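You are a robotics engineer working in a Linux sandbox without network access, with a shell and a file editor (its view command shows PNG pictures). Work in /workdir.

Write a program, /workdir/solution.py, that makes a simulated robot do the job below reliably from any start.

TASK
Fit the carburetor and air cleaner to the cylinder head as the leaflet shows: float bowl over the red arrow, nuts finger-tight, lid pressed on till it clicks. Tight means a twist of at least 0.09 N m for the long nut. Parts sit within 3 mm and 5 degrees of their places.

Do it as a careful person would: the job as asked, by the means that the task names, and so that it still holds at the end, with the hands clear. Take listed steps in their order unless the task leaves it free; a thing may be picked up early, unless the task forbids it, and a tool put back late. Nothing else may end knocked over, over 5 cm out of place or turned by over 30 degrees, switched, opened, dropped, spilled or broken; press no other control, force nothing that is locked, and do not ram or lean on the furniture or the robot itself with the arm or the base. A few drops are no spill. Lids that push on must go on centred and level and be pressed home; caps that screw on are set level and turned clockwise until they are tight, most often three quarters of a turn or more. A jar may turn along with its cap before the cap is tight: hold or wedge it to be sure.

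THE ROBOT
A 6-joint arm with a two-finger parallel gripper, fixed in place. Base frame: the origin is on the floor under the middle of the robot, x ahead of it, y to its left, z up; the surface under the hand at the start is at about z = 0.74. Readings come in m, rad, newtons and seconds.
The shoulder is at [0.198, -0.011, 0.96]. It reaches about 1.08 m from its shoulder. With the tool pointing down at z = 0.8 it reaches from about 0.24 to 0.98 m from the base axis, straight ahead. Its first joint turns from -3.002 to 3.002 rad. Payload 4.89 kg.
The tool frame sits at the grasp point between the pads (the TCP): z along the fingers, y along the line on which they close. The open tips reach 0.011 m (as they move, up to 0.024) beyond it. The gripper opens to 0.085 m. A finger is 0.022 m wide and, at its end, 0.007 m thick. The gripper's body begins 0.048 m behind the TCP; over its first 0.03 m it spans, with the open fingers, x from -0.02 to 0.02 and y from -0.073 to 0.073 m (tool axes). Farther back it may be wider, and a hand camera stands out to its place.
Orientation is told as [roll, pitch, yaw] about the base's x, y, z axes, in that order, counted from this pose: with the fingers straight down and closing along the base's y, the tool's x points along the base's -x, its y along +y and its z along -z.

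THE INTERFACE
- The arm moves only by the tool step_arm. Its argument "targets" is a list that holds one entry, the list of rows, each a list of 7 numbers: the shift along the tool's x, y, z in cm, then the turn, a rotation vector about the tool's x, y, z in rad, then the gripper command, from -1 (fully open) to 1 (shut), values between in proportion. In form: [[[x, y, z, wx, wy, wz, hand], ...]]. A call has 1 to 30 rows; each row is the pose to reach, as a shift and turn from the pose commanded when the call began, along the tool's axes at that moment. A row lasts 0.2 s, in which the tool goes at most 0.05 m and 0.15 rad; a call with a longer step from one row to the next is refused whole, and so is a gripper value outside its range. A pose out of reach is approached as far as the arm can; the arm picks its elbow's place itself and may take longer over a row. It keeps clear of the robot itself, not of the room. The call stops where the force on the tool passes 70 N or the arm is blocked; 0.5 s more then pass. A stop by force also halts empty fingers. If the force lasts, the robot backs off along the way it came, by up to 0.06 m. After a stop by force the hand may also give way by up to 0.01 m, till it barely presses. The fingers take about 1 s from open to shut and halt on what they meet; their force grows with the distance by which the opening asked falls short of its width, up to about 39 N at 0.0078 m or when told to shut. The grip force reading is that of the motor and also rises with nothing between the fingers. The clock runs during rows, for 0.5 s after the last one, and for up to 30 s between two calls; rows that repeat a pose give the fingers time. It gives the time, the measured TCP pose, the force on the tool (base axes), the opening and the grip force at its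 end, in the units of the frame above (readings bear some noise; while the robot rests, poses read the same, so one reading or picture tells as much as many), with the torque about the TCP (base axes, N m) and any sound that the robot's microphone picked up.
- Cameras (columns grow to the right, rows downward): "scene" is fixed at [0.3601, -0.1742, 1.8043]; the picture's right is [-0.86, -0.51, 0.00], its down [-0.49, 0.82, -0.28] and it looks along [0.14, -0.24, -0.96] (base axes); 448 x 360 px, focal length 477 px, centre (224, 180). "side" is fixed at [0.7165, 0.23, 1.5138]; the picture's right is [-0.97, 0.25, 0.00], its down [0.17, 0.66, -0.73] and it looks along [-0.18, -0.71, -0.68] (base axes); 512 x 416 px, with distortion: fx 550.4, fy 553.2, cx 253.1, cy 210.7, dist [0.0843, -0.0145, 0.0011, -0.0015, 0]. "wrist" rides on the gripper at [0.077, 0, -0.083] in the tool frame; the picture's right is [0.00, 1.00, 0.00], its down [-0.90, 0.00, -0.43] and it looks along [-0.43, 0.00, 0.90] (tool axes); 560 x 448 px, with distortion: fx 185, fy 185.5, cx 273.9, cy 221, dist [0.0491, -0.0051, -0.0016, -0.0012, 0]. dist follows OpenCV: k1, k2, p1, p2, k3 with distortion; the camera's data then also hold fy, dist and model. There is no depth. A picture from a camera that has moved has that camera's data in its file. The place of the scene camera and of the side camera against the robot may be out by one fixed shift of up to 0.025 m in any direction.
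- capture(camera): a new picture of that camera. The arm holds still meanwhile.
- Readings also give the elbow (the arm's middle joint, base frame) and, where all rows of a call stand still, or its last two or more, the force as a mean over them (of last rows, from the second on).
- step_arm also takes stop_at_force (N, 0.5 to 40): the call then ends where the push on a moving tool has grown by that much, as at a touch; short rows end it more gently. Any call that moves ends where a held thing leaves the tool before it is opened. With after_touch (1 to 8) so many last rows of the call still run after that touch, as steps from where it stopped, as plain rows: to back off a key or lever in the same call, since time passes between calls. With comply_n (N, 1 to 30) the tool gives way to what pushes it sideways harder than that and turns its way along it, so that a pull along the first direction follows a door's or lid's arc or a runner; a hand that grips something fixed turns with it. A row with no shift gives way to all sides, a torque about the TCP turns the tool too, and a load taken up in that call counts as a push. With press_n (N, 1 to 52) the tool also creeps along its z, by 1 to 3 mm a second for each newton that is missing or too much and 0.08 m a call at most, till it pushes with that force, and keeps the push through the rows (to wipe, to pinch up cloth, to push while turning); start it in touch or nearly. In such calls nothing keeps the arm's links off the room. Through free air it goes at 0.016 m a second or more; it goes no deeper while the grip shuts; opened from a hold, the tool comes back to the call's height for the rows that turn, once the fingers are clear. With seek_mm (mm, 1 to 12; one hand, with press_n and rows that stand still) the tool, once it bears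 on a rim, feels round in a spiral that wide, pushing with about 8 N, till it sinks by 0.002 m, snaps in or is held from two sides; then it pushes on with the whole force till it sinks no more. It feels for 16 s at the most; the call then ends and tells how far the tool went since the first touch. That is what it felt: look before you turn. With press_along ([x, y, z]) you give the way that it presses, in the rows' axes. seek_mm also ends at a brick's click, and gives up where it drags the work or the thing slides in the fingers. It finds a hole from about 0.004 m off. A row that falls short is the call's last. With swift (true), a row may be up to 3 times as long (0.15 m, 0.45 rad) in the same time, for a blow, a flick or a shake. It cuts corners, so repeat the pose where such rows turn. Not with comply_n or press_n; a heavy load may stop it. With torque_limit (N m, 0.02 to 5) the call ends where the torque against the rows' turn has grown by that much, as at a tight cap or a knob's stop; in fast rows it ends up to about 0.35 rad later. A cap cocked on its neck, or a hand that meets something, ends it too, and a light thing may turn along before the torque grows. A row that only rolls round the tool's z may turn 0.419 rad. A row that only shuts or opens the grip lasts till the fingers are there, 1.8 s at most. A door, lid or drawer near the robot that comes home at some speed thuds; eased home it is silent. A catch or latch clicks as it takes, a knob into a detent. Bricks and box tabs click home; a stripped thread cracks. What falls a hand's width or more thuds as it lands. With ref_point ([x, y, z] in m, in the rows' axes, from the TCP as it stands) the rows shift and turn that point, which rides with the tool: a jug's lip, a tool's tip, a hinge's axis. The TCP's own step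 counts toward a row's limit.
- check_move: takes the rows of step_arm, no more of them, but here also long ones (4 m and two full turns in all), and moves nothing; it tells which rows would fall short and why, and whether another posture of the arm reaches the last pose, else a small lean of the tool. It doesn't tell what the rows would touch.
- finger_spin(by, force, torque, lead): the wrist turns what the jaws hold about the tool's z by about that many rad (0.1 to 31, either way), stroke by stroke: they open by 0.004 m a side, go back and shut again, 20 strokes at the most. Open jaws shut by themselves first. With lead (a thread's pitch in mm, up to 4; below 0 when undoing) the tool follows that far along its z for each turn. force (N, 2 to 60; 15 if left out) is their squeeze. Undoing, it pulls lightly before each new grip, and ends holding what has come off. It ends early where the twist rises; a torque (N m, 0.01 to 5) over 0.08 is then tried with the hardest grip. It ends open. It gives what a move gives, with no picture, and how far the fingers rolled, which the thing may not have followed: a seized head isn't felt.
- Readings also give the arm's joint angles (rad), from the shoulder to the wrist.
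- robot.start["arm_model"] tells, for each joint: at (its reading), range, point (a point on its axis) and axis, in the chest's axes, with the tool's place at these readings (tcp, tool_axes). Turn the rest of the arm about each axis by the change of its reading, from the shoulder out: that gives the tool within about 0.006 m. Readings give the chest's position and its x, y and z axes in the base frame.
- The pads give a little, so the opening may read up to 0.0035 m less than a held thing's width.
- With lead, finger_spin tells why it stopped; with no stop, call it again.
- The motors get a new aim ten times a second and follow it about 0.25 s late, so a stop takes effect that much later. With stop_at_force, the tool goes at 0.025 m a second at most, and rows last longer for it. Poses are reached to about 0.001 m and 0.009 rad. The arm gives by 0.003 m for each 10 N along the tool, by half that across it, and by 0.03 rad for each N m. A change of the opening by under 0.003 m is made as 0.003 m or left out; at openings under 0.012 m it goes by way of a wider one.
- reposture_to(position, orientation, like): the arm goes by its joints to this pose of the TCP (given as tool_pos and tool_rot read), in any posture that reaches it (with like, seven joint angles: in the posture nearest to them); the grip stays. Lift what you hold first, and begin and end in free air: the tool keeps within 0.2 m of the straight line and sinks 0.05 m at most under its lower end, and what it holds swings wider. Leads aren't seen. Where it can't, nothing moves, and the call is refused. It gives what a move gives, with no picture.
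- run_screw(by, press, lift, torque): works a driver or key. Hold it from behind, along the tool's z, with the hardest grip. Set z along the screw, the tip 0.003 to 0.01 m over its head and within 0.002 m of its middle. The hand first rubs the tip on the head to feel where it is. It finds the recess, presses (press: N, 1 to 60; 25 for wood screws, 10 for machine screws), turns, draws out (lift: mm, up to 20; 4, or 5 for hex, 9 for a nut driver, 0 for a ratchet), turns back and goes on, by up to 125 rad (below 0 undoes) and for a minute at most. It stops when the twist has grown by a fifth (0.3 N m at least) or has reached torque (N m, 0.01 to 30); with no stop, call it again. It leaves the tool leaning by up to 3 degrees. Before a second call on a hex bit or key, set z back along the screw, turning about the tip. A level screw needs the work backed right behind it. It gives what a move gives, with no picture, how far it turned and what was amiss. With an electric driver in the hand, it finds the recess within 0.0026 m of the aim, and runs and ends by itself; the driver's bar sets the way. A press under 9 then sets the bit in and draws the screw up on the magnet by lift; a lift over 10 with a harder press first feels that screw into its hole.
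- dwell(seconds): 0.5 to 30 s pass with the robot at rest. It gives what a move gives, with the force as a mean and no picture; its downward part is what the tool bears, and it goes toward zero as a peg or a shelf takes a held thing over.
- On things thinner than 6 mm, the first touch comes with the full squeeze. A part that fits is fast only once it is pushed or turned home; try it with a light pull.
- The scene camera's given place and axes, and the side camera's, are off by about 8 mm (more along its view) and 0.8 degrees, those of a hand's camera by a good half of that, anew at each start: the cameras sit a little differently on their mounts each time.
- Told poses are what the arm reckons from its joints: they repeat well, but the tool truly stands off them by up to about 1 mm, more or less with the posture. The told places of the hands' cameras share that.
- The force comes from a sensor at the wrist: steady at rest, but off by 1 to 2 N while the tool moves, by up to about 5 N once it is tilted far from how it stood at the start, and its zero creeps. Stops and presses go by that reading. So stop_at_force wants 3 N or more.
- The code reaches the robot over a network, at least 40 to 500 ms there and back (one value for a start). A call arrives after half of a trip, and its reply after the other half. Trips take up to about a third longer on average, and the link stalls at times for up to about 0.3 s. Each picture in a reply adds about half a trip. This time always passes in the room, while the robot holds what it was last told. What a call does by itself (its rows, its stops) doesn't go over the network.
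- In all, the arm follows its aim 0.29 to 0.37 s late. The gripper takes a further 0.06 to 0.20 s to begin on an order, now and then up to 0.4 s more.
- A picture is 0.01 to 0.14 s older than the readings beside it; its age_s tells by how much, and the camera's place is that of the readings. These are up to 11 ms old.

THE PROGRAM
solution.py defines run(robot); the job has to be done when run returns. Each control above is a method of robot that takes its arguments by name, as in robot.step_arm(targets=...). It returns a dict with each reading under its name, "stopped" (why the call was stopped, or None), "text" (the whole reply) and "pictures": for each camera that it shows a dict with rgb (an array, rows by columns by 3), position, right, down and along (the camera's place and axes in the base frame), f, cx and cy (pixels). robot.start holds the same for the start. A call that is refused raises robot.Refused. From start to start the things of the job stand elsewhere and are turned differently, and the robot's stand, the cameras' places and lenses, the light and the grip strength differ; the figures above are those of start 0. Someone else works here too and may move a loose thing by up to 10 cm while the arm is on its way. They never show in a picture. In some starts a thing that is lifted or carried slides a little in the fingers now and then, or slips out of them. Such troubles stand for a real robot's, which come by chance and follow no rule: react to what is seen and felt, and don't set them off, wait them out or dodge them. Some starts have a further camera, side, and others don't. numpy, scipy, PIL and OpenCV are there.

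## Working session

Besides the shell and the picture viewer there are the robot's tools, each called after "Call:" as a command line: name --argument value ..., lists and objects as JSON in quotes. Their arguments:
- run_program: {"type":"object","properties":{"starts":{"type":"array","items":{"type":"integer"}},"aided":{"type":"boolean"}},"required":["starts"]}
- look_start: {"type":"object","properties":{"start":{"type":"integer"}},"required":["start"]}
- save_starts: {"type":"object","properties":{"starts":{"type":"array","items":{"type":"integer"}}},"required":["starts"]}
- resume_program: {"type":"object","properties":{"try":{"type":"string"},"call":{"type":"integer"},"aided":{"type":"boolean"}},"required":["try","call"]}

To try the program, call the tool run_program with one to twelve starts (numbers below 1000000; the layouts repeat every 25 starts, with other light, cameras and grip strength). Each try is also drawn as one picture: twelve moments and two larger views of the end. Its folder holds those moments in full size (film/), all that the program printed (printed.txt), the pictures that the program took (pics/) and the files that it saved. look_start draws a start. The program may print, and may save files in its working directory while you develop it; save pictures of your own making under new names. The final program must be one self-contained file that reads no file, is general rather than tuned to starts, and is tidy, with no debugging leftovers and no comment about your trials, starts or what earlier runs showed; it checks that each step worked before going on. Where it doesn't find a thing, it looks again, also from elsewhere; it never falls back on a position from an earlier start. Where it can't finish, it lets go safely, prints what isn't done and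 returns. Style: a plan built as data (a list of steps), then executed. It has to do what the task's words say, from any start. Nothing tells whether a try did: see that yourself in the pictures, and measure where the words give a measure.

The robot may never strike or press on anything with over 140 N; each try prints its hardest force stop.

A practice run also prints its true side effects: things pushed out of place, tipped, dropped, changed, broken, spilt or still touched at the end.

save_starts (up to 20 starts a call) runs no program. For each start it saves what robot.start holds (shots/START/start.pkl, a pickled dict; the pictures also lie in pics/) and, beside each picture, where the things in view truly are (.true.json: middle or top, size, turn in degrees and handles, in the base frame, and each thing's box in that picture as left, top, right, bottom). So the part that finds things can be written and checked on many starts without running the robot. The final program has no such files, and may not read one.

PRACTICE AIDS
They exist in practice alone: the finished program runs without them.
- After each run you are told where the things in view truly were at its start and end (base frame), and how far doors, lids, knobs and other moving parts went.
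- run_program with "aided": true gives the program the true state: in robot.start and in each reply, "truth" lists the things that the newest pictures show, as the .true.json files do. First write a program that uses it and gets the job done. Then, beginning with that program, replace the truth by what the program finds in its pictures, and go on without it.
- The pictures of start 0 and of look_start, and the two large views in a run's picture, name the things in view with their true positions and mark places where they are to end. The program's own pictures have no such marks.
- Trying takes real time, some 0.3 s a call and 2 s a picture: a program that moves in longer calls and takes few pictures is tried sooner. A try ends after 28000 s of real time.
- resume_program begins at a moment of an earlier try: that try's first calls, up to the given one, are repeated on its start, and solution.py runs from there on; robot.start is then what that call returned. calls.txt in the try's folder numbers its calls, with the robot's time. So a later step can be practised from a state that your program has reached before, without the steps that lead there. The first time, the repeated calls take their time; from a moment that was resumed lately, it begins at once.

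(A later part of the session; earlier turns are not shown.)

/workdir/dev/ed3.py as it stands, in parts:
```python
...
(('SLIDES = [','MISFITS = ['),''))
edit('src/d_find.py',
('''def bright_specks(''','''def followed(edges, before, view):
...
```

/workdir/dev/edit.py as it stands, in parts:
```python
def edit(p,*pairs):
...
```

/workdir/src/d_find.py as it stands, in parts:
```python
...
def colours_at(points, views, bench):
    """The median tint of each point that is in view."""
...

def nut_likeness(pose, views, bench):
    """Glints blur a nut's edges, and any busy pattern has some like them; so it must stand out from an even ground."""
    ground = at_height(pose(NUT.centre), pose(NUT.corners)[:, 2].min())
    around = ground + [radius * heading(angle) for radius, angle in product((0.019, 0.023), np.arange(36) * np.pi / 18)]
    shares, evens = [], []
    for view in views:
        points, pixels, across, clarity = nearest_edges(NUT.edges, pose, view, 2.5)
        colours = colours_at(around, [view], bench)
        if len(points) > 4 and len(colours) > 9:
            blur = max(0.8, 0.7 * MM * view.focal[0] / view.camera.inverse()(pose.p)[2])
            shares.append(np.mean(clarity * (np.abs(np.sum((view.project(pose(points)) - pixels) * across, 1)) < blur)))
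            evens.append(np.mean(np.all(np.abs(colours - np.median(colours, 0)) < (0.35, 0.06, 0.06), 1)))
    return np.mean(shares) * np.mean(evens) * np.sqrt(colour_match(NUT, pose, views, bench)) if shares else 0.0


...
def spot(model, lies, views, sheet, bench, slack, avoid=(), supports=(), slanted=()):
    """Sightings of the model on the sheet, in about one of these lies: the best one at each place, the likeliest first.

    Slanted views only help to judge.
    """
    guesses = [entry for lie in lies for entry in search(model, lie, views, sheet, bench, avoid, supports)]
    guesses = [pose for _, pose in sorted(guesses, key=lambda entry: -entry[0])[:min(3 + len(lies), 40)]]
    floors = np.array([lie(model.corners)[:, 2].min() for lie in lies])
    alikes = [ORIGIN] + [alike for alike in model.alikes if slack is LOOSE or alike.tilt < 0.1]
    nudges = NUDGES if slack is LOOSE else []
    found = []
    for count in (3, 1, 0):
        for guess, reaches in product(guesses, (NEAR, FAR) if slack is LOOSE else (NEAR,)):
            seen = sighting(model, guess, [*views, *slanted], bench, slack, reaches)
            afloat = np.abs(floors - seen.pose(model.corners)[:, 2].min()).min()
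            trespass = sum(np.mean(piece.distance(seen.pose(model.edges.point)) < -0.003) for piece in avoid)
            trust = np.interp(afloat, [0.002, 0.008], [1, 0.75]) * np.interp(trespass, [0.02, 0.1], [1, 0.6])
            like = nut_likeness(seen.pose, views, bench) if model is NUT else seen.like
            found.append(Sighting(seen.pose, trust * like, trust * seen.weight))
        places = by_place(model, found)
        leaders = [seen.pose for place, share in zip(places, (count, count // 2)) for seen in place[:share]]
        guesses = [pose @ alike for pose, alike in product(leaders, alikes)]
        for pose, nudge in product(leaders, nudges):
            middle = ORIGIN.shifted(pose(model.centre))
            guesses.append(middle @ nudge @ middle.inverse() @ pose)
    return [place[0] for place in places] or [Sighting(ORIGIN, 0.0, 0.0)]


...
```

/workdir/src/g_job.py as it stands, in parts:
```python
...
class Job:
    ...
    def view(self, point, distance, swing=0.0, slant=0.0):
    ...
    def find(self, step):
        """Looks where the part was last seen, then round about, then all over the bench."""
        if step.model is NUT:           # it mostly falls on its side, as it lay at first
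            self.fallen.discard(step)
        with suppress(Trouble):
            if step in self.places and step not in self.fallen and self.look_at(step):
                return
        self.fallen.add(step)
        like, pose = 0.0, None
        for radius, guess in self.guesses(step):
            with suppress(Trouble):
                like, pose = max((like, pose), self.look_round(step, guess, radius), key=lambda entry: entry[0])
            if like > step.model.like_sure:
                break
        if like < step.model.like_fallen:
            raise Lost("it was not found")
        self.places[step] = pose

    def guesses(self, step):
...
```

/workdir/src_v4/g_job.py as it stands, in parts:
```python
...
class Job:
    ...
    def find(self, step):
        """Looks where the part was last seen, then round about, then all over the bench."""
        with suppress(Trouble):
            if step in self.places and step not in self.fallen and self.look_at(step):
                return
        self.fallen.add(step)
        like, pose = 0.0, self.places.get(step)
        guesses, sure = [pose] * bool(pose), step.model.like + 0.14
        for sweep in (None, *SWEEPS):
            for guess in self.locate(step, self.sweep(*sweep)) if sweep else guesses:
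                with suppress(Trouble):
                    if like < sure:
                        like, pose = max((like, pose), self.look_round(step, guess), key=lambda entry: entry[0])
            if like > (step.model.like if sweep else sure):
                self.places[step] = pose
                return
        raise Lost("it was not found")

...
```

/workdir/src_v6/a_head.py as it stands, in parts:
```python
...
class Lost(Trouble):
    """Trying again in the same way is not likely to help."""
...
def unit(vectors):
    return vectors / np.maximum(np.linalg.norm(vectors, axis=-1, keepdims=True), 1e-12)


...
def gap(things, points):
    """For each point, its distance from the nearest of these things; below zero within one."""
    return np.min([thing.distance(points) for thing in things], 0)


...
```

```bash
cd /workdir && cat src/g_job.py | sed -n 360,700p
```

```text
                return grasp
        return self.choose(step, pose, rescues(step.model, pose, floor + 0.0006))

    def bare_places(self, step, near, margin):
        """Points of the bench with room for the step's part, the nearest first."""
        sheet = Sheet(self.middle, 0.5, 0.5, 0.02)
        points = sheet.point(sheet.cells, self.z).reshape(-1, 3)
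        size = np.linalg.norm(step.model.points[:, :2], axis=1).max() + margin
        radii = np.linalg.norm((points - SHOULDER)[:, :2], axis=1)
        points = points[(radii > 0.4) & (radii < 0.84) & (self.area.distance(points) < 0.06)
                        & (gap([self.foreign, *self.blocks(step)], points) > size)]
        return points[np.argsort(np.linalg.norm(points - near, axis=1))]

    def free_place(self, step, held):
        """A pose in which the held part can be set down, and from which it can be taken well."""
        model, here, blocks, opening = step.model, self.hand.pose @ held, self.blocks(step), self.hold.grasp.opening
        stands = [stand @ end for stand in self.stands.values() for end in (ORIGIN, HALF_TURN)
                  if model.rest and gap(blocks, stand(UP * 0.001)) > 0.001]
        rooms = [self.room(stand.shifted(UP * 0.003) @ held.inverse(), opening, blocks) for stand in stands]
        if max(rooms, default=0) > 0:
            return stands[np.argmax(rooms)]
        options, turns = grasps(model, 0.0006, False), sorted(np.arange(-6, 6) * np.pi / 6, key=abs)
        for margin, dearest in ((0.02, 0.95 if model is NUT else 0.15), (0.005, np.inf), (-0.02, np.inf)):
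            points = self.bare_places(step, here.p, margin)
            for stance, point, turned in product(list(stances(model, held, self.hold.grasp.width))[:3], points, turns):
                level = Pose.flat(point, here.yaw + turned)
                if (gap(blocks, level(model.points)).min() > 0.01
                        and self.room(level @ stance @ held.inverse(), opening, blocks) > 0.004):
                    grasp = self.choose(step, level, options, must_fit=True)
                    if grasp and grasp.cost < dearest:
                        return level @ stance
        raise Trouble("there is no free place to set it down")

    def way_out(self, step, top, opening):
        """A tool pose on the top of the step's part, and a motion along the bench that brings both into the open."""
        model, pose, blocks = step.model, self.places[step], self.blocks(step)
        points, options = pose(model.points) + UP * 0.004, grasps(model, 0.0006, False)
        tools = [tool for tool in fingertips_on(top + UP * 0.003, opening) if self.room(tool, opening, blocks) > 0.001]

        def gaps(motion):
            return np.array([piece.distance(motion(points)).min() for piece in blocks])

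        least = np.minimum(gaps(ORIGIN), 0.005) - 0.002
        goals = [point for point in self.bare_places(step, top, 0.025) if 0.025 < np.hypot(*(point - top)[:2]) < 0.2]
        for point, turned in product(goals, (0, 0.8, -0.8, 1.5)):
            motions = [Pose.flat(top + share * at_height(point - top, 0), share * turned) @ Pose.flat(-top, 0)
                       for share in np.linspace(0.1, 1, 10)]
            if all((gaps(motion) > least).all() for motion in motions):
                if self.choose(step, Pose.flat(point, pose.yaw + turned), options):
                    for tool in tools:
                        if all(reachable(motion @ tool) and clearance(motion @ tool, opening, blocks, self.z) > 0.001
                               for motion in motions):
                            return tool, motions[-1]
        raise Lost("it cannot be reached")

    # ---- handling

    def still_there(self, step, distance, angle):
        """Looks at the part from where the hand is, and tells whether it lies as it was noted."""
        before = self.places[step]
        seen = sighting(step.model, before, [self.hand.look()], self.bench, LYING if before.tilt < 0.08 else TUMBLED)
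        if seen.like > LIKE:
            self.places[step] = seen.pose
        return seen.like > LIKE / 2 and seen.pose.near(before, distance, angle)

    def drag(self, step):
        """Draws a part that cannot be gripped where it lies into the open, with the fingertips on its top."""
        hand, model, pose = self.hand, step.model, self.places[step]
        opening, top = 0.004 if model is NUT else 0.02, at_height(pose(model.centre), pose(model.corners)[:, 2].max())
        tool, motion = self.way_out(step, top, opening)
        self.travel(tool.shifted(UP * 0.015), opening)
        self.fallen.add(step)
        self.tried.clear()
        if not hand.move(tool, 0.003, touch=4):
            hand.creep(tool.shifted(UP * (self.z - top[2] - 0.005)))
        hand.follow([hand.aim.shifted(-UP * 0.002)] * 3)
        hand.move(motion @ hand.aim, 0.005, touch=15)
        self.places[step] = motion @ pose
        hand.rise(HOVER)

    def take(self, step, grasp):
        hand, model = self.hand, step.model
        approach = self.places[step].R @ grasp.approach
        self.travel((self.places[step] @ grasp.tool).shifted(approach * HOVER), grasp.opening)
        if not self.still_there(step, 0.006, 0.15):
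            raise Trouble("it is no longer where it was seen")
        tool = self.places[step] @ grasp.tool
        self.tried.append(tool)
        touched = hand.move(tool.shifted(approach * 0.006), 0.004, touch=5) or hand.creep(tool)
        if (touched and not hand.pose.near(tool, 0.0025, 0.05)) or not self.still_there(step, 0.003, 0.1):
            hand.move(tool.shifted(approach * HOVER), 0.012)
            raise Trouble("it is no longer where it was seen")
        if grasp.skims:
            hand.creep(tool.shifted(-UP * 0.005))
            hand.follow([hand.aim.shifted(-UP * 0.002)] * 3)
        hand.grip(grasp.width - model.squeeze)
        if not hand.gripping:
            hand.grip(grasp.opening)
            raise Trouble("the fingers missed it")
        self.tried.clear()
        if step in self.stands and step not in self.fallen:
            self.stands[step] = self.places[step]
        view, pads = hand.look(), Pose.flat(UP * (tip_reach(hand.opening) - 0.004), 0)
        edges = model.edges.narrowed(hand.opening / grasp.width) if model.soft else model.edges
        gripped = fit(edges, self.places[step], [view], GRIPPED)[0]
        held = grasp.tool.inverse().shifted(hand.pose.inverse()(gripped(grasp.tool.p)) * [1, 0, 1])
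        outline = traced(edges, hand.pose @ held, view, hand.pose @ pads)
        self.hold, hand.carrying = Hold(step, grasp, pads, pads.inverse() @ held, outline), True
        self.lift(HOVER)
        if grasp.fits:
            self.measure_hold()

    def lift(self, least):
        """Raises the held part; from the head, till it is clear of the studs."""
        step = self.hold.step
        points = (self.head.inverse() @ self.hand.pose @ self.hold.pose)(step.model.points)
        on_head = np.hypot(*points[:, :2].T).min() < 0.035
        self.hand.rise(max(least, on_head * (MM * self.clear_height(step) - points[:, 2].min())))

    def let_go(self):
        hand, hold = self.hand, self.hold
        self.places[hold.step] = hand.pose @ hold.pose
        self.hold, hand.carrying = None, False
        hand.grip(hold.grasp.width + 0.011)

    def set_down(self, step):
        """Puts the held part on a free place of the bench, as upright as the hand can."""
        hand, hold = self.hand, self.hold
        place = self.free_place(step, hold.pose)
        tool = place @ hold.pose.inverse()
        self.travel(tool.shifted(UP * HOVER))
        if not hand.move(tool.shifted(UP * 0.005), 0.003, touch=4):
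            hand.creep(tool.shifted(-UP * 0.001), touch=3)
        self.let_go()
        if place.tilt > 0.01:
            self.fallen.add(step)
            self.places[step] = Pose.flat(at_height(place(step.model.centre), self.z), place.yaw)
            hand.move(hand.aim.shifted(0.01 * UP - 0.025 * tool.R[:, 2]), 0.008)
        hand.rise(HOVER)

    def set_on(self, step):
        """Brings the held part over its place, feels it onto its guides, lowers it and lets go."""
        hand = self.hand
        choice = self.best_goal(step, self.hold.pose, self.hold.grasp.opening)
        if choice is None:
            raise Trouble("it sits badly in the fingers")
        goal, clear = choice[1], self.clear_height(step)
        self.travel(self.tool_at(step, goal, clear))
        goal = self.feel_past(step, goal, step.entry, clear, FEELING)
        if step.seat < SHOULDER_Z - 6:
            goal = self.feel_past(step, goal, SHOULDER_Z, SHOULDER_Z + 6, 0.7 * FEELING)
        self.lower(step, goal)
        self.let_go()
        hand.rise(max(0.03, self.head.p[2] + MM * (clear + 30) - hand.pose.p[2]))

    def tool_at(self, step, goal, z):
        """The tool's pose that has the held part over its goal, with the underside at height z (mm)."""
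        return goal.shifted(UP * MM * (z - step.seat)) @ self.hold.pose.inverse()

    def feel_past(self, step, goal, z, retreat, offsets):
        """Feels the held part down past an edge at height z (mm).  Gives the goal, as far aside as that took."""
        hand = self.hand
        for attempt, aside in enumerate(offsets @ self.head.R.T):
            shifted = goal.shifted(aside)
            if attempt:
                hand.move(Pose(at_height(hand.aim.p, self.tool_at(step, goal, retreat).p[2]), hand.aim.R), 0.005)
            if attempt or z == step.entry:
                held = self.measure_hold()
                if self.room_to_set(step, goal, held, self.hold.grasp.opening, self.blocks(step)) < -0.002:
                    raise Trouble("it sits badly in the fingers")
            above = self.tool_at(step, shifted, min(z + 7, retreat - 2))
            hand.move(above.shifted(UP * max(0, hand.aim.p[2] - above.p[2])), touch=8)
            touched = hand.move(above, 0.002, touch=4) or hand.creep(self.tool_at(step, shifted, z - 5))
            if not touched or hand.pose.p[2] < self.tool_at(step, goal, step.seat + 1.5).p[2]:
                return shifted
        raise Trouble("it does not go on")

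    def lower(self, step, goal):
        """Slides the held part down its guides, and eases it sideways where it catches."""
        hand = self.hand
        for aside in 0.7 * FEELING @ self.head.R.T:
            end = self.release_pose(step, goal.shifted(aside), self.hold.pose)
            height = hand.aim.p[2] - end.p[2]
            hand.move(end.shifted(UP * height), 0.002, touch=8)
            if height < 0.006 or not hand.move(end.shifted(UP * 0.004), 0.002, touch=5):
                hand.creep(end)
            unfelt = step.on_base or step.model.soft        # such a part may tip or slide without a push that is felt
            held = self.measure_hold() if unfelt else self.hold.pose
            if hand.pose.p[2] < self.release_pose(step, goal, held).p[2] + 0.002:
                return
            hand.rise(0.003)

    def on_stack(self, step):
        """Whether the step's part was last seen, or let go, over its place."""
        if step not in self.places:
            return False
        offset = self.places[step](step.model.centre) - self.seat(step).p
        return np.hypot(*offset[:2]) < 0.03 and offset[2] > -0.02

    def seated(self, step, z):
        """Looks whether the part is in its place with its underside at height z (mm), and notes its pose."""
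        model, released = step.model, self.places[step]
        expected = min(self.goals(step), key=lambda goal: goal.gap_to(released)[1]).shifted(UP * MM * (z - step.seat))
        self.places[step] = expected
        offsets, upright = (NUT_MISFITS, NUT_LYING) if model is NUT else (MISFITS, ORIGIN)
        offsets = offsets + [expected.inverse() @ released] + list(() if model is NUT else model.alikes)
        top, found = at_height(expected.p, expected(model.points)[:, 2].max()), None
        for swings in ((-0.9, 0.9), (1.5, 0, -1.5)):
            views = [self.view(top, 0.15, swing, 0.4) for swing in swings]
            pose, share = best_fit(model.edges.above(step.foot), expected, offsets, views, STACKED, 0.06)
            if share * np.sqrt(colour_match(model, pose, views, self.bench)) < (NUT.like if model is NUT else LIKE):
                continue
            self.places[step] = found = pose
            error = (expected @ upright).inverse() @ pose @ upright
            straight = error.tilt < 0.15 if model is NUT else error.tilt < 0.05 and abs(error.yaw) < 0.07
            if straight and np.hypot(*error.p[:2]) < 0.002 and abs(error.p[2]) < 0.0022:
                if model is NUT:
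                    self.base = fit(BASE.edges, self.base or self.seat(BASE_STEP), views, LEVEL)[0]
                return True
        self.places[step] = found or Pose.flat(at_height(expected.p, self.z), 0)
        self.fallen.add(step)
        return False

    def tighten(self, step):
        hand = self.hand
        nut = self.places[step] @ NUT_LYING
        ahead = bearing(nut.p - SHOULDER)
        across_flats = tool_axes(ahead + wrap(nut.yaw - ahead, np.pi / 3))
        tool = Pose(self.seat(step)(UP * (0.007 + tip_reach(0.012))), across_flats)
        self.travel(tool.shifted(UP * 0.025), 0.024)
        hand.move(tool.shifted(UP * 0.008), 0.004, touch=5)
        hand.creep(tool)
        for _ in range(6):
            hand.order("finger_spin", by=31, torque=NUT_TORQUE, lead=1.0)
            hand.asked = hand.opening
            if "twist" in hand.reply["text"]:
                break
        else:
            raise Trouble("it does not get tight")
        hand.grip(0.024)
        hand.rise(0.035)

    def press(self, step):
        hand = self.hand
        top = self.places[step](UP * step.model.points[:, 2].max())
        tool = Pose(top + UP * tip_reach(0.03), tool_axes(self.head.yaw + np.pi / 2))
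        self.travel(tool.shifted(UP * 0.02), 0.03)
        hand.move(tool.shifted(-UP * 0.008), 0.001, touch=4)
        for force in (20, 35, 50, 52):
            hand.follow([hand.aim] * 10, press_n=force)
            if "heard" in hand.reply["text"]:
                break
        else:
            hand.rise(0.04)
            raise Trouble("it does not click")
        hand.rise(0.04)

    def recover(self, step, trouble):
        """Gets the hand empty and clear after a trouble."""
        print(f"{step.model.name}: {trouble}")
        hand = self.hand
        for _ in range(3):
            with suppress(Trouble):
                if self.hold:
                    self.fallen.add(step)
                    hand.grip(hand.asked)
                if self.hold and hand.gripping:
                    self.lift(0.015)
                    self.set_down(step)
        with suppress(Trouble):
            if self.hold and hand.gripping:
                hand.move(Pose(at_height(hand.aim.p, self.z), hand.aim.R), 0.002, touch=4)
        if self.hold:
            self.let_go()
            if not self.on_stack(step):
                self.places[step] = Pose.flat(at_height(self.places[step](step.model.centre), self.z), 0)
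        with suppress(Trouble):
            hand.rise(0.03)

    def finish(self, step):
        """Tightens or presses a part that is set on.  Tells whether it then is home."""
        for _ in range(3):
            try:
                getattr(self, step.finish)(step)
                if self.seated(step, FLOOR_Z):
                    return True
            except Trouble as trouble:
                self.recover(step, trouble)
            if not self.on_stack(step):
                return False
        raise Lost("it does not go home")

    def advance(self, step):
        """Takes the step's part and sets it on; or, where that cannot be done at once, brings it to a better place."""
        if not self.on_stack(step):
            self.find(step)
        grasp = self.grasp_for(step, self.places[step])
        if grasp is None or len(self.tried) > 2:
            self.drag(step)
        else:
            self.take(step, grasp)
            (self.set_on if grasp.fits else self.set_down)(step)

    def carry_out(self, step):
        """Works on a step till its part is seen in its place."""
        losses = 0
        for _ in range(TRIES):
            try:
                if not (self.on_stack(step) and self.seated(step, step.seat)):
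                    self.advance(step)
                elif not step.finish or self.finish(step):
                    return
            except Trouble as trouble:
                self.recover(step, trouble)
                losses += isinstance(trouble, Lost)
            if losses > 1:
                break
        raise Trouble(f"the {step.model.name} could not be fitted")

    def run(self):
        self.survey()
        for step in PLAN:
            self.carry_out(step)
            self.done.append(step)
            print(f"{step.model.name}: fitted")


def run(robot):
    job = Job(robot)
    try:
        job.run()
    except Trouble as trouble:
        print(f"Stopped: {trouble}.  Not done: {', '.join(step.model.name for step in PLAN if step not in job.done)}.")
```

```bash
cd /workdir && cat src/f_plan.py src/e_arm.py
```

```text
# ---------------------------------------------------------------- room to move

def finger_balls(opening):
    """Balls (x, y, z, radius) that fill the fingers, in the tool frame."""
    pad, tip = opening / 2 / MM, tip_reach(opening) / MM
    return MM * np.array([(x, side * (pad + radius), tip - back, radius) for side in (-1, 1)
                          for back, radius in ((3.5, 3.7), (11, 4.2), (20, 5), (31, 7))
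                          for x in (radius - 11, 0, 11 - radius)])


def body_balls(opening):
    pad, tip = opening / 2 / MM, tip_reach(opening) / MM
    knuckles = [(x, side * y, z, radius) for side in (-1, 1) for x in (-7, 7)
                for y, z, radius in ((pad + 11, tip - 46, 12), (pad / 2 + 30, -42, 13), (58, -62, 14), (20, -62, 14))]
    trunk = [(0, 0, z, 40) for z in (-92, -130, -170, -205)]
    return MM * np.array(knuckles + trunk + [(82, 0, -94, 21), (55, 0, -110, 20)])


def lowest(balls, tool):
    return (tool(balls[:, :3])[:, 2] - balls[:, 3]).min()


def clearance(tool, opening, blocks, floor, held=None):
    """The least distance of arm, hand and held points from the blocks; of all but the fingers from the floor."""
    arm, body, fingers = arm_balls(tool), body_balls(opening), finger_balls(opening)
    carried = np.zeros((0, 3)) if held is None else tool(held)
    centres = np.vstack([arm[:, :3], tool(body[:, :3]), tool(fingers[:, :3]), carried])
    radii = np.concatenate([arm[:, 3], body[:, 3], fingers[:, 3], np.zeros(len(carried))])
    over_floor = (centres[:, 2] - radii - floor)[:len(arm) + len(body)].min()
    return min([over_floor] + [(piece.distance(centres) - radii).min() for piece in blocks])


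def route(start, goal, room):
    """Waypoints up, across and down: the shortest such way that reach and `room(pose)` allow."""
    def raised(pose, z, pull):
        return Pose(at_height(pose.p, max(z, pose.p[2])) - heading(bearing(pose.p - SHOULDER)) * pull, pose.R)

    def stops(z, pull_out, pull_in):
        return [start, raised(start, z, pull_out), raised(goal, z, pull_in), goal]

    def length(option):
        return np.linalg.norm(np.diff([stop.p for stop in stops(*option)], axis=0), axis=1).sum()

    def spare(a, b):
        """The least room on a leg, beyond a margin that shrinks toward the ends of the route."""
        return min(room(pose) - min(0.025, 0.2 * pose.gap_to(start)[0], 0.2 * pose.gap_to(goal)[0])
                   if reachable(pose) or pose.near(start, 0.01, 0.1) else -1.0 for pose in way(a, b, 0.02))

    way_out = cache(lambda z, pull: spare(start, raised(start, z, pull)))
    way_in = cache(lambda z, pull: spare(raised(goal, z, pull), goal))
    heights, pulls = [0.0] * start.near(goal, 0.05, 0.5) + [0.86, 0.89, 0.92, 0.97, 1.02, 1.08], (0, 0.04, 0.1, 0.2)
    best, best_room = None, -0.008
    for z, pull_out, pull_in in sorted(product(heights, pulls, pulls), key=length):
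        if best_room <= 0 and min(way_out(z, pull_out), way_in(z, pull_in)) > best_room:
            _, out, back, _ = stops(z, pull_out, pull_in)
            least = min(way_out(z, pull_out), way_in(z, pull_in), spare(out, back))
            if least > best_room:
                best, best_room = [out, back, goal], least
    if best is None:
        raise NoWay("there is no clear way for the arm")
    return best


@dataclass
class Grasp:
    tool: Pose                  # in the part's frame
    width: float
    fits: bool
    cost: float
    opening: float
    approach: np.ndarray        # in the part's frame: the side from which the hand comes
    skims: bool = False         # from there the hand feels its way down till the fingertips bear


def grasps(model, floor, far):
    """All ways to hold a part that keep the fingers above `floor`, the plainest first.

    The hand may lean about the line on which it closes; for a far part, that line may slope as well.
    """
    leans, slopes = (np.arange(-60, 61, 2.5), np.arange(-25, 26, 2.5)) if far else (np.arange(-60, 61, 7.5), [0])
    found = []
    for pinch, side, lean, slope in product(model.pinches, (-1, 1), np.radians(leans), np.radians(slopes)):
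        deepest = MM * pinch.floor if pinch.skims else max(MM * pinch.floor, floor)
        if deepest > MM * (pinch.floor + 2) or lean > np.radians(pinch.steepest) or (slope and pinch.skims):
            continue
        yaw = np.radians(pinch.across) + side * np.pi / 2
        axes = turn(heading(yaw) * slope) @ tool_axes(yaw, lean)
        width = MM * pinch.width / np.cos(slope)
        touch = MM * np.array(pinch.touch) - UP * width / 2 * abs(np.sin(slope))
        cover = min(MM * pinch.touch[2] - deepest, 0.006 if slope else 1)
        if slope and touch[2] - cover - (width / 2 + 0.012) * abs(np.sin(slope)) < floor:
            continue
        sine, cosine = abs(np.sin(lean)), np.cos(lean)
        inward = min(0.011, cover / (2 * sine + 1e-9))
        on_pad = [np.sign(lean) * (0.011 - inward), 0, tip_reach(width) - (cover - inward * sine) / cosine]
        tool = Pose(touch - axes @ on_pad + UP * 0.0025 * pinch.skims, axes)
        cost = pinch.cost + lean ** 2 + 0.1 * (lean > 0) + 3 * abs(slope) + 0.5 * bool(slope)
        found += [Grasp(tool, width, pinch.fits and not slope, cost + extra, width + play, UP, pinch.skims)
                  for play, extra in ((0.014, 0), (0.008, 0.05), (0.005, 0.3))]
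    return sorted(found, key=lambda grasp: grasp.cost)


def stances(model, held, width):
    """Ways to stand a held part on the bench that leave room for the hand, the most upright first."""
    lean = lean_of(held.inverse())
    for tilt in np.arange(max(0, lean - 1.3), lean + 0.01, 0.12):
        stance = model.resting(turn(unit(np.cross(UP, held.R[2])) * tilt))
        stance = stance.shifted(UP * max(0, 0.0005 - lowest(finger_balls(width + 0.011), stance @ held.inverse())))
        if lowest(body_balls(width + 0.011), stance @ held.inverse()) > 0.012:
            yield stance


def rescues(model, pose, floor):
    """All ways to pick up a part however it lies, first those by which it can be set down most upright."""
    found = []
    for (axis, width, middle), side, lean in product(model.handles, (-1, 1), np.radians(np.arange(-64, 65, 8))):
        across, width = side * pose.R @ axis, MM * width
        yaw, slope = bearing(across) - np.pi / 2, np.arcsin(np.clip(across[2], -1, 1))
        roll = turn(heading(yaw) * slope)
        axes = pose.R.T @ roll @ tool_axes(yaw, lean)
        for (depth, aside), play in product(product((0.012, 0.008, 0.005, 0.002), (0, -0.007, 0.007)), (0.016, 0.008)):
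            tool = Pose(MM * np.array(middle) - axes @ [aside, 0, tip_reach(width) - depth], axes)
            fingers, body = finger_balls(width + 0.004), body_balls(width + play)
            if (lowest(finger_balls(width + play), pose @ tool) > floor and lowest(body, pose @ tool) > floor + 0.006
                    and all((solid.distance(tool(balls[:, :3])) > balls[:, 3] - 0.001).all()
                            for solid in model.edges.solids for balls in (fingers, body))):
                tilt = next((stance.tilt for stance in stances(model, tool.inverse(), width)), np.pi)
                cost = (1.5 * tilt + 0.3 * lean ** 2 + 0.8 * abs(slope) + 30 * (0.012 - depth) + 20 * (0.016 - play)
                        + 10 * abs(aside) + 4 * np.linalg.norm(MM * np.array(middle) - model.centre))
                found.append(Grasp(tool, width, False, cost, width + play, roll[:, 2] @ pose.R))
    return sorted(found, key=lambda grasp: grasp.cost)


def fingertips_on(point, opening):
    """Tool poses that have the lowest edge of the fingertips on this point, the most upright first."""
    for lean, yaw in product((0, -0.3, -0.6, -0.9), np.arange(12) * np.pi / 6):
        axes = tool_axes(bearing(point - SHOULDER) + yaw, lean)
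        yield Pose(point - axes @ [0.011 * np.sign(lean), 0, tip_reach(opening)], axes)


def viewpoints(point, distance, swing, slant):
    """Tool poses from which the hand camera has the point in clear view, the nearest to the wish first."""
    sight = turn(Y * -np.interp(distance, [0.09, 0.13], [0, 0.25])) @ Z
    leans = sorted((0, 0.2, 0.4, 0.6), key=lambda lean: abs(lean - slant))
    for farther, lean, share in product((0, 0.05, 0.1, 0.18), leans, (1, 0.7, 0.4, 0)):
        axes = tool_axes(bearing(point - SHOULDER) + share * swing, lean)
        yield Pose(point - axes @ (CAMERA_IN_TOOL + (distance + farther) * sight), axes)


# ---------------------------------------------------------------- the arm

SHOULDER = np.array([0.06, 0.0, 0.96])
UPPER_ARM, FOREARM = 0.425, 0.392
FULL_OPENING = 0.085


def posture(tool):
    """The arm at a tool pose: the angles of its first and last joint, and the corners of its wrist from the hand up."""
    wrist = tool.p - 0.242 * tool.R[:, 2]
    swing = bearing(wrist - SHOULDER) - np.arcsin(0.134 / max(np.hypot(*(wrist - SHOULDER)[:2]), 0.135))
    beside = heading(swing + np.pi / 2)
    ahead = unit(np.cross(tool.R[:, 2], beside))
    roll = np.arctan2(np.cross(-ahead, tool.R[:, 0]) @ tool.R[:, 2], -ahead @ tool.R[:, 0])
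    return swing, roll, (wrist, wrist - 0.1 * ahead, wrist - 0.1 * ahead - 0.127 * beside)


def arm_balls(tool):
    """Balls (x, y, z, radius) that fill the wrist and the forearm."""
    swing, _, (wrist, corner, forearm_end) = posture(tool)
    span = np.linalg.norm(forearm_end - SHOULDER)
    bend = np.arccos(np.clip((FOREARM ** 2 + span ** 2 - UPPER_ARM ** 2) / (2 * FOREARM * span), -1, 1))
    elbow = forearm_end + turn(heading(swing + np.pi / 2) * bend) @ unit(SHOULDER - forearm_end) * FOREARM
    joints = np.column_stack([[wrist, (wrist + corner) / 2, corner, (corner + forearm_end) / 2, forearm_end],
                              [0.058, 0.048, 0.058, 0.048, 0.058]])
    return np.vstack([joints, np.linspace([*forearm_end, 0.043], [*elbow, 0.072], 17)])


def reachable(tool, span=0.815):
    swing, roll, (wrist, _, forearm_end) = posture(tool)
    return (np.hypot(*(wrist - SHOULDER)[:2]) > 0.21 and 0.24 < np.linalg.norm(forearm_end - SHOULDER) < span
            and abs(swing) < 1.82 and abs(roll) < 2.98)


class OutOfReach:
    """What lies too near to the shoulder, or too far from it, for the hand."""

    @staticmethod
    def distance(points):
        radius = np.linalg.norm((points - SHOULDER)[..., :2], axis=-1)
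        return np.minimum(radius - 0.25, 1.1 - radius)


def strain(tool):
    """A cost for postures near the limits of the arm."""
    _, roll, (_, _, forearm_end) = posture(tool)
    span = np.linalg.norm(forearm_end - SHOULDER)
    return 0.02 * abs(roll) + float(np.interp(span, [0.24, 0.42, 0.78, 0.808, 0.815], [0.36, 0, 0, 0.06, 0.5]))


def lean_and_twist(tool):
    """Splits the tool's orientation into a turn about the vertical and a lean that follows it."""
    lean = unit(np.cross(-UP, tool.R[:, 2])) * lean_of(tool)
    return lean, bearing((turn(-lean) @ tool.R @ DOWN_AXES)[:, 0])


def way(start, goal, pace):
    """Poses along the straight line, turning the way round that the last joint allows."""
    (lean_a, twist_a), (lean_b, twist_b) = lean_and_twist(start), lean_and_twist(goal)
    (swing_a, roll_a, _), (swing_b, roll_b, _) = posture(start), posture(goal)
    twist = (swing_b - swing_a) - (roll_b - roll_a)
    twist += wrap(twist_b - twist_a - twist)
    angle = abs(twist) + np.linalg.norm(lean_b - lean_a)
    count = int(max(np.linalg.norm(goal.p - start.p) / pace, angle / 0.14) + 0.999) or 1
    return [Pose(start.p + share * (goal.p - start.p),
                 turn(lean_a + share * (lean_b - lean_a)) @ turn_z(twist_a + share * twist) @ DOWN_AXES)
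            for share in np.arange(1, count + 1) / count]


def nearest_between(start, goal, point):
    """The pose on the straight way that is nearest to the point."""
    step = start.inverse() @ goal
    share = np.clip(start.inverse()(point) @ step.p / max(step.p @ step.p, 1e-12), 0, 1)
    return start @ Pose(share * step.p, turn(share * turn_of(step.R)))


class Hand:
    """The robot's controls, in terms of poses in the base frame as the hand camera's data tell it."""

    def __init__(self, robot):
        self.robot = robot
        self.fix = np.zeros(6)
        self.asked = FULL_OPENING
        self.carrying = False
        self.offsets = [np.zeros(3)]        # from the tool's readings to the camera's data
        self.note(robot.start)
        self.mount = Pose(CAMERA_IN_TOOL, self.pose.R.T @ told_place(robot.start["pictures"]["wrist"]).R)

    def note(self, reply):
        self.reply = reply
        axes = Rotation.from_euler("xyz", reply["tool_rot"]).as_matrix() @ DOWN_AXES
        self.aim = self.pose = Pose(reply["tool_pos"] + np.median(self.offsets[-9:], 0), axes)
        self.force = np.array(reply["contact_force"])
        self.opening = reply["grip_width"]
        self.gripping = reply["finger_force"] > 1.5

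    def order(self, control, **arguments):
        try:
            self.note(getattr(self.robot, control)(**arguments))
        except self.robot.Refused as refusal:
            raise Trouble(f"the robot refused a move ({refusal})")

    def follow(self, poses, **options):
        """Runs rows on a straight way.  They count from the pose last commanded, which is followed up as `aim`."""
        start = self.aim
        steps = [start.inverse() @ pose for pose in poses]
        rows = [[*map(float, 100 * step.p), *map(float, turn_of(step.R)), float(1 - 2 * self.asked / FULL_OPENING)]
                for step in steps]
        self.order("step_arm", targets=[rows], **options)
        aim = nearest_between(start, poses[-1], self.pose.p) if self.reply["stopped"] else poses[-1]
        if aim.near(self.pose, 0.003, 0.03):
            error = aim.inverse() @ self.pose
            far = not start.near(aim, 0.02, 0.05)       # in short moves the wrist stays where it is, within its play
            self.aim = aim @ Pose(error.p / 4, turn(far * turn_of(error.R) / 3))

    def move(self, goal, pace=0.03, touch=None):
        """Goes straight to the goal, by `pace` in each row.  Tells whether a touch stopped it."""
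        options = {"stop_at_force": touch} if touch else {}
        for _ in range(len(way(self.aim, goal, pace)) // 20 + 3):
            poses = way(self.aim, goal, pace)[:20]
            self.follow(poses + poses[-1:] * (3 if pace > 0.003 else 0), **options)
            why = self.reply["stopped"] or ""
            if "left the tool" in why:
                if self.carrying:
                    raise Trouble("it slipped in the fingers")
            elif why and touch:
                return True
            elif why:
                raise Trouble("the arm met something")
            elif self.pose.near(goal, 0.003, 0.03):
                return False
        raise Trouble("the arm fell short of a pose")

    def creep(self, goal, touch=4):
        """Nears the goal in short steps, so that a touch stays light.  Tells whether there was one."""
        back, force = self.aim.p - goal.p, self.force
        return any(self.move(goal.shifted(unit(back) * left), 0.0011, touch) or (self.force - force) @ unit(back) > 2.2
                   for left in [*np.arange(np.linalg.norm(back) - 0.002, 0.001, -0.002), 0.0])

    def rise(self, by):
        self.move(self.aim.shifted(UP * by), 0.012)

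    def grip(self, opening):
        """Opens or shuts the fingers, and waits till they are at rest; on a soft thing that takes long."""
        self.asked = float(np.clip(opening, 0, FULL_OPENING))
        for rows in (7, 4, 4, 4):
            before = self.opening
            self.follow([self.aim] * rows)
            if min(abs(self.opening - before), abs(self.opening - self.asked)) < 0.0006:
                break

    def look(self):
        picture = self.robot.capture(camera="wrist")["pictures"]["wrist"]
        self.pose = told_place(picture) @ self.mount.inverse()
        self.offsets.append(self.pose.p - self.reply["tool_pos"])
        return View(picture, self.fix, self.pose, self.opening)
```

```bash
cd /workdir && cp -r src src_v7 && python3 - <<'E'
exec(open('/workdir/dev/edit.py').read())
edit('src/d_find.py',
('''def nut_likeness(pose, views, bench):
    """Glints blur a nut's edges, and any busy pattern has some like them; so it must stand out from an even ground."""
''','''def nut_likeness(pose, views, bench, known):
    """Glints blur a nut's edges, and any busy pattern has some like them; so it must stand out from an even ground.

    Ground that lies behind the `known` blocks does not count.
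    """
'''),
('''        colours = colours_at(around, [view], bench)
        if len(points) > 4 and len(colours) > 9:
''','''        sight_lines = around + unit(view.camera.p - around) * np.arange(0.005, 0.08, 0.006)[:, None, None]
        colours = colours_at(around[gap(known, sight_lines).min(0) > 0.0015], [view], bench)
        if len(points) > 4 and len(colours) > 9:
'''),
('nut_likeness(seen.pose, views, bench) if','nut_likeness(seen.pose, views, bench, supports) if'))
E
grep -n "like_fallen\|like_sure" src/c_model.py; grep -n "def gap" -A6 src/*.py; grep -n "nut_likeness\|def spot\|spot(" dev/dbg.py; dev/log.sh 057_start322 | tail -60
```

```text
181:    like_fallen: float = 0.25   # the same where it may lie in any way
182:    like_sure: float = 0.39     # a likeness above this ends a search at once
257:        like=0.42, like_fallen=0.42, like_sure=0.56)
320:    symmetric=False, squeeze=0.008, like=0.37, like_fallen=0.41, like_sure=0.48)
src/a_head.py:100:    def gap_to(self, other):
src/a_head.py-101-        """The distance and the angle between two poses."""
src/a_head.py-102-        return np.linalg.norm(other.p - self.p), np.linalg.norm(turn_of(self.R.T @ other.R))
src/a_head.py-103-
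src/a_head.py-104-    def near(self, other, distance, angle):
src/a_head.py-105-        return bool(np.all(np.array(self.gap_to(other)) < (distance, angle)))
src/a_head.py-106-
--
src/a_head.py:116:def gap(things, points):
src/a_head.py-117-    """For each point, its distance from the nearest of these things; below zero within one."""
src/a_head.py-118-    return np.min([thing.distance(points) for thing in things], 0)
src/a_head.py-119-
src/a_head.py-120-
src/a_head.py-121-ORIGIN = Pose.flat((0, 0, 0), 0)
src/a_head.py-122-HALF_TURN = Pose.flat((0, 0, 0), np.pi)
--
src/g_job.py:399:        def gaps(motion):
src/g_job.py-400-            return np.array([piece.distance(motion(points)).min() for piece in blocks])
src/g_job.py-401-
src/g_job.py-402-        least = np.minimum(gaps(ORIGIN), 0.005) - 0.002
src/g_job.py-403-        goals = [point for point in self.bare_places(step, top, 0.025) if 0.025 < np.hypot(*(point - top)[:2]) < 0.2]
src/g_job.py-404-        for point, turned in product(goals, (0, 0.8, -0.8, 1.5)):
src/g_job.py-405-            motions = [Pose.flat(top + share * at_height(point - top, 0), share * turned) @ Pose.flat(-top, 0)
== 057_start322
[78s p12] SURVEY [ -2.712  -4.016 -10.847  10.781   1.567  -0.439] 0.7396 (611.3 -327.7 739.0) rv(0.002 0.003 -2.355) 0.75 13 missing []
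[165s p22] spot insulator block 2  (677.4 -14.6 738.7) [-0 0 58] 0.47 w12.9 /8.1 2s TRUE (667 -9 747) y58 t0
[510s p59]     reply: stopped in row 4: the held thing left the to thud  (74.6 -106.2 155.6) [0.7, 0.5, -0.5] 0.0485
[510s p59] !! TROUBLE move it slipped in the fingers
[510s p59]   recover air cleaner base held (483.4 -305.9 921.0)
[536s p62] spot air cleaner base 3 FALLEN (425.7 -346.4 744.4) [-6 -3 22] 0.74 w27.0 /21.3 28s TRUE (425 -347 751) y-158 t6
[590s p65] spot air cleaner base 4 FALLEN (425.7 -346.5 744.1) [7 3 -158] 0.68 w35.1 /25.7 32s TRUE (425 -347 751) y-158 t6
[590s p65]   choose (False, 2.44, 0.0523, 'lean', 0.57) RESCUE (-1.4 0.0 24.4) slope -0.12
[642s p68]   free place (357.1 -341.4 739.6) rv(0.000 0.000 1.959)
[662s p68]     reply: stopped in row 2: touch as was asked; the co   (189.6 -169.8 0.9) [1.5, 0.6, 0.8] 0.0601
[662s p68]     creep TOUCH (189.6 -169.8 0.9) -0.2 -0.2 0.5
[682s p71] spot air cleaner base 3 FALLEN (356.6 -342.1 739.1) [-0 0 112] 0.74 w26.9 /20.6 24s TRUE (357 -343 746) y112 t0
[732s p74] spot air cleaner base 4 FALLEN (356.4 -342.1 739.0) [1 0 112] 0.68 w35.2 /26.0 34s TRUE (357 -343 746) y112 t0
[1177s p100]     reply: stopped in row 7: the held thing left the to thud  (215.0 -11.0 160.3) [0.7, 0.5, -0.5] 0.0053
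[1177s p100] !! TROUBLE move it slipped in the fingers
[1177s p100]   recover long nut held (467.0 -480.4 920.0)
[1217s p103] spot long nut 3  (548.1 -528.2 740.6) [0 0 149] 0.32 w11.1 /9.2 4s TRUE (550 -530 747) y-119 t91
[1246s p106] spot long nut 3 FALLEN (549.3 -531.0 738.9) [16 1 149] 0.35 w15.0 /14.7 22s TRUE (550 -530 747) y-119 t91
[1298s p109] spot long nut 3 FALLEN (548.5 -530.4 739.5) [15 1 151] 0.26 w14.3 /13.5 24s TRUE (550 -530 747) y-119 t91
[1393s p126] spot long nut 3 FALLEN (552.5 -525.2 741.1) [-47 4 148] 0.32 w14.1 /13.9 20s TRUE (550 -530 747) y-119 t91
[1442s p129] spot long nut 3 FALLEN (548.8 -530.5 738.7) [14 3 151] 0.29 w13.4 /13.1 24s TRUE (550 -530 747) y-119 t91
[1492s p132] spot long nut 3 FALLEN (170.6 -749.4 741.1) [27 17 -133] 0.22 w6.5 /9.3 20s TRUE (550 -530 747) y-119 t91
[1516s p135] spot long nut 3 FALLEN (137.5 -1065.0 744.7) [-9 12 93] 0.33 w11.2 /12.5 23s TRUE (550 -530 747) y-119 t91
[1516s p135] !! TROUBLE look_round there is no place to look from
[1607s p151] spot long nut 3 FALLEN (552.4 -525.8 740.4) [-43 5 148] 0.30 w14.6 /14.8 20s TRUE (550 -530 747) y-119 t91
[1657s p154] spot long nut 3 FALLEN (548.8 -530.7 738.6) [14 2 150] 0.28 w14.4 /13.8 28s TRUE (550 -530 747) y-119 t91
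[1714s p157] spot long nut 3 FALLEN (999.4 103.7 739.8) [-6 8 98] 0.17 w8.4 /10.1 24s TRUE (627 -314 890) y66 t0
[1758s p160] spot long nut 3 FALLEN (136.2 -1069.2 742.4) [-7 19 98] 0.32 w10.8 /12.5 23s TRUE (550 -530 747) y-119 t91
[1758s p160] !! TROUBLE look_round there is no place to look from
[1758s p160] !! TROUBLE find it was not found
[1758s p160]   recover long nut  (217.2 -1009.2 859.7)
[1784s p160] !! TROUBLE look_at there is no place to look from
[1786s p163] spot long nut 3 FALLEN (132.2 -1071.8 742.4) [29 -15 -155] 0.39 w13.5 /14.5 31s TRUE (550 -530 747) y-119 t91
[1786s p163] !! TROUBLE look_round there is no place to look from
[1892s p180] spot long nut 3 FALLEN (997.3 105.9 740.8) [-3 -6 109] 0.17 w8.3 /9.5 25s TRUE (627 -314 890) y66 t0
[1949s p183] spot long nut 3 FALLEN (552.1 -525.6 740.6) [-44 5 149] 0.29 w14.4 /14.0 25s TRUE (550 -530 747) y-119 t91
[2003s p186] spot long nut 3 FALLEN (551.5 -525.1 740.3) [44 3 -28] 0.28 w13.4 /13.6 30s TRUE (550 -530 747) y-119 t91
[2058s p189] spot long nut 3 FALLEN (175.1 -719.4 743.4) [9 19 151] 0.19 w7.2 /9.3 23s TRUE (550 -530 747) y-119 t91
[2150s p205] spot long nut 3 FALLEN (549.5 -531.0 738.3) [13 5 151] 0.28 w14.0 /13.9 22s TRUE (550 -530 747) y-119 t91
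[2201s p208] spot long nut 3 FALLEN (548.9 -530.7 739.1) [15 4 151] 0.30 w13.9 /13.2 30s TRUE (550 -530 747) y-119 t91
[2260s p211] spot long nut 3 FALLEN (995.4 119.9 741.8) [-26 -16 -143] 0.16 w8.1 /12.0 22s TRUE (627 -314 890) y66 t0
[2302s p214] spot long nut 3 FALLEN (131.0 -1072.8 745.9) [-50 10 -96] 0.26 w11.2 /12.7 22s TRUE (550 -530 747) y-119 t91
[2302s p214] !! TROUBLE look_round there is no place to look from
[2302s p214] !! TROUBLE find it was not found
[2302s p214]   recover long nut  (218.4 -1010.1 859.4)
[2328s p214] !! TROUBLE carry_out the long nut could not be fitted
```

```bash
cd /workdir && python3 - <<'E'
exec(open('/workdir/dev/edit.py').read())
edit('src/g_job.py',
('''        like, pose = 0.0, None
        for radius''','''        like, pose = 0.0, self.places.get(step)
        for radius'''),
('''        if like < step.model.like_fallen:
            raise Lost("it was not found")
        self.places[step] = pose
''','''        if pose:
            self.places[step] = pose
        if like < step.model.like_fallen:
            raise Lost("it was not found")
'''))
edit('src/c_model.py',('like=0.37, like_fallen=0.41, like_sure=0.48','like=0.37, like_fallen=0.38, like_sure=0.48'))
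E
dev/build.sh; cat dev/dbg.py | head -130; grep -n "step_arm\|capture" runs/057_start322/calls.txt | sed -n 1,3p
```

```text
2059 solution.py


# ---- dev logging
import pickle,time as _t
np.set_printoptions(precision=3,suppress=True,linewidth=200,legacy='1.25')
_L=open('dbg.txt','w'); _S={'n':0,'job':None,'pics':[],'truth':[],'holds':{}}
def dbg(*a): print(f"[{_S['job'].hand.reply['time_s']:.0f}s p{_S['n']}]",*a,file=_L,flush=True)
def mm(p): return '('+' '.join(f'{x*1000:.1f}' for x in p)+')'
def pp(p): return 'None' if p is None else mm(p.p)+' rv('+' '.join(f'{x:.3f}' for x in turn_of(p.R))+')'
def _wrap(cls,name,after):
    f=getattr(cls,name) if cls else globals()[name]
    def g(*a,**k):
        try: r=f(*a,**k)
        except Trouble as e:
            if not getattr(e,'told',0): dbg('!! TROUBLE',name,e); e.told=1
            raise
        after(r,*a,**k); return r
    setattr(cls,name,g) if cls else globals().__setitem__(name,g)
class _Rob:
    def __init__(s,r): s.r=r
    def __getattr__(s,k): return getattr(s.r,k)
    def capture(s,**k):
        r=s.r.capture(**k); _S['truth']=r.get('truth') or []; return r
def _init(r,j,robot): _S['job']=j; j.hand.robot=_Rob(robot)
_wrap(Job,'__init__',_init)
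def _true(name,near):
    c=[t for t in _S['truth'] if t['name']==name]
    return min(c,key=lambda t:np.linalg.norm(np.array(t['centre'])-near)) if c else None
def _tr(name,near):
    t=_true(name,near); return '' if not t else f"TRUE ({' '.join(f'{x*1000:.0f}' for x in t['centre'])}) y{t['yaw']:.0f} t{t['tilt']}"
def _look(v,h):
    _S['n']+=1; j=_S['job']
    _S['pics'].append((h.pose.p,h.pose.R,h.opening,_S['truth']))
    pickle.dump(dict(pics=_S['pics'],fix=h.fix,z=j.z,bench=j.bench,head=j.head and (j.head.p,j.head.R),holds=_S['holds']),open('dbg.pkl','wb'))
_wrap(Hand,'look',_look)
def _note(r,h,reply):
    if _S['job'] and (reply.get('stopped') or 'heard' in reply['text'] or 'rolled' in reply['text']):
        hd=_S['job'].hold; j=_S['job']
        at=mm((j.head.inverse()@h.pose@hd.pose@(NUT_LYING if hd.step.model is NUT else Pose.flat((0,0,0),0))).p) if hd else mm(h.pose.p)
        dbg('    reply:',(reply.get('stopped') or '').replace('the force on the tool changed by as much','touch')[:44],reply.get('heard',''),reply.get('fingers rolled',''),at,reply['contact_force'],h.opening)
_wrap(Hand,'note',_note)
_wrap(Hand,'grip',lambda r,h,o:dbg('   grip',round(o,4),'->',h.opening,h.reply['finger_force'],h.reply['contact_force']))
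def _keep(name):
    def f(r,*a,**k): _S[name]=r
    _wrap(None,name,f)
_keep('sighting'); _keep('best_fit')
_fit=fit
def fit(*a,**k):
    r=_fit(*a,**k); _S.setdefault('fits',[]).append(r[1]); return r
_wrap(Job,'still_there',lambda r,j,s,*a:dbg('   there' if r else '   NOT THERE',pp(_S['sighting'].pose),f"{_S['sighting'].like:.2f}",'' if r else _tr(s.model.name,j.places[s].p)))
_wrap(Job,'survey',lambda r,j:dbg('SURVEY',j.hand.fix*1000,f'{j.z:.4f}',pp(j.head),f"{_S['sighting'].like:.2f}",len(j.fixed),'missing',[s.model.name for s in PLAN if s not in j.places]))
_wrap(Job,'way_out',lambda r,j,s,*a:dbg('  way out',pp(r[0]),pp(r[1])))
_wrap(Job,'drag',lambda r,j,s:dbg('  dragged',pp(j.places[s]),mm(j.hand.pose.p)))
_wrap(Job,'grasp_for',lambda r,j,s,p:dbg('  NO GRASP') if r is None else dbg('  choose',(r.fits,round(r.cost,2),round(r.width,4),'lean',round(lean_of(j.places[s]@r.tool),2)),*([] if j.places[s].tilt<.08 else ['RESCUE',mm(r.tool.p),'slope',round((j.places[s]@r.tool).R[2,1],2)])))
_wrap(Job,'free_place',lambda r,j,s,h:dbg('  free place',pp(r)))
_mh=Job.measure_hold
def _measure(j):
    _S['fits']=[]
    try: return _mh(j)
    finally:
        h=j.hold; t=_true(h.step.model.name,j.hand.pose.p); d=h.pads.shifted(-UP*(tip_reach(h.grasp.width)-.004))
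        _S['holds'][_S['n']]=(h.step.model.name,h.pose.p,h.pose.R)
        dbg('   hold',mm(d.p[[0,2]]),f"{turn_of(d.R)[1]:.3f} share {_S['fits'][0]:.2f} {max(_S['fits']):.2f} n={len(h.outline.point)}"+(f" TWIST {np.degrees(turn_of(d.R)).round(1)}" if np.abs(turn_of(d.R)[[0,2]]).max()>.02 else ""),
            '' if not t else f"TRUE {mm((j.hand.pose@h.pose).inverse()(np.array(t['centre'])))} tilt {t['tilt']}")
Job.measure_hold=_measure
def _rel(j,s): return pp(j.head.inverse()@j.places[s]@(NUT_LYING if s.model is NUT else Pose.flat((0,0,0),0)))
_wrap(Job,'seated',lambda r,j,s,*a:dbg('  SEATED' if r else '  NOT SEATED',s.model.name,_rel(j,s),f"{_S['best_fit'][1]:.2f}",_tr(s.model.name,j.places[s].p)))
_lg=Job.let_go
def _let(j):
    s=j.hold.step; _lg(j); dbg('  let go',_rel(j,s),'base',j.base and mm((j.head.inverse()@j.base).p))
Job.let_go=_let
for _n in ('take','set_on','set_down','find','travel','tighten','press','carry_out','finish','look_round','look_at'): _wrap(Job,_n,lambda *a,**k:None)
_cr=Hand.creep
def _creep(h,goal,*a,**k):
    _S['forces']=[h.force[2]]; r=_cr(h,goal,*a,**k); f=_S.pop('forces'); j=_S['job']; hd=j.hold
    at=mm((j.head.inverse()@h.pose@hd.pose@(NUT_LYING if hd.step.model is NUT else ORIGIN)).p) if hd else mm(h.pose.p-goal.p)
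    dbg('    creep','TOUCH' if r else 'free',at,' '.join(f'{x-f[0]:.1f}' for x in f[1:])); return r
Hand.creep=_creep
_wrap(Hand,'move',lambda r,h,*a,**k:_S.get('forces',[]).append(h.force[2]))
_mv=Hand.move
def _move(h,goal,*a,**k):
    try: return _mv(h,goal,*a,**k)
    except Trouble as e:
        if 'short' in str(e):
            dbg('   short: at',pp(h.pose),'goal',pp(goal),'gap',h.pose.gap_to(goal),'q',h.reply['joint angles'],'post',posture(goal)[:2],np.linalg.norm(posture(goal)[2][2]-SHOULDER))
            st=h.pose.inverse()@goal
            dbg('   ',h.robot.check_move(targets=[[[*map(float,100*st.p),*map(float,turn_of(st.R)),-1.0]]])['text'][:400])
        raise
Hand.move=_move
_sp=Job.sight
_sg=sighting
def sighting(*a):
    s=_sg(*a); _S.setdefault('all',[]).append(s); return s
def eul(p): return '['+' '.join(f'{x:.0f}' for x in np.degrees(Rotation.from_matrix(p.R).as_euler('xyz')))+']'
def _sight(j,step,v,*a,**k):
    _S['all']=[]; t=_t.process_time(); R=_sp(j,step,v,*a,**k); r=R[0]; m=step.model
    o=max((e for e in _S['all'] if not any(e.pose.near(r.pose@q,.2,.5) for q in [ORIGIN,HALF_TURN][:1+m.symmetric])),key=lambda e:e.weight,default=None)
    if j.foreign is not None or r.like<0.4: dbg('spot',m.name,len(v),'FALLEN'*(step in j.fallen),mm(r.pose.p),eul(r.pose),f'{r.like:.2f} w{r.weight:.1f}',f'/{o.weight:.1f}' if o else '',f'{_t.process_time()-t:.0f}s',_tr(m.name,r.pose.p))
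    return R
Job.sight=_sight
_rc=Job.recover
def _recover(j,s,t):
    dbg('  recover',s.model.name,'held' if j.hold else '',mm(j.hand.pose.p)); _rc(j,s,t)
Job.recover=_recover
_run=run
def run(robot):
    import traceback
    try: _run(robot)
    except Exception as e: dbg('CRASH',traceback.format_exc()); print('CRASH',repr(e))
1:1 3.4 s step_arm
2:2 3.5 s capture
3:3 6.2 s step_arm
```

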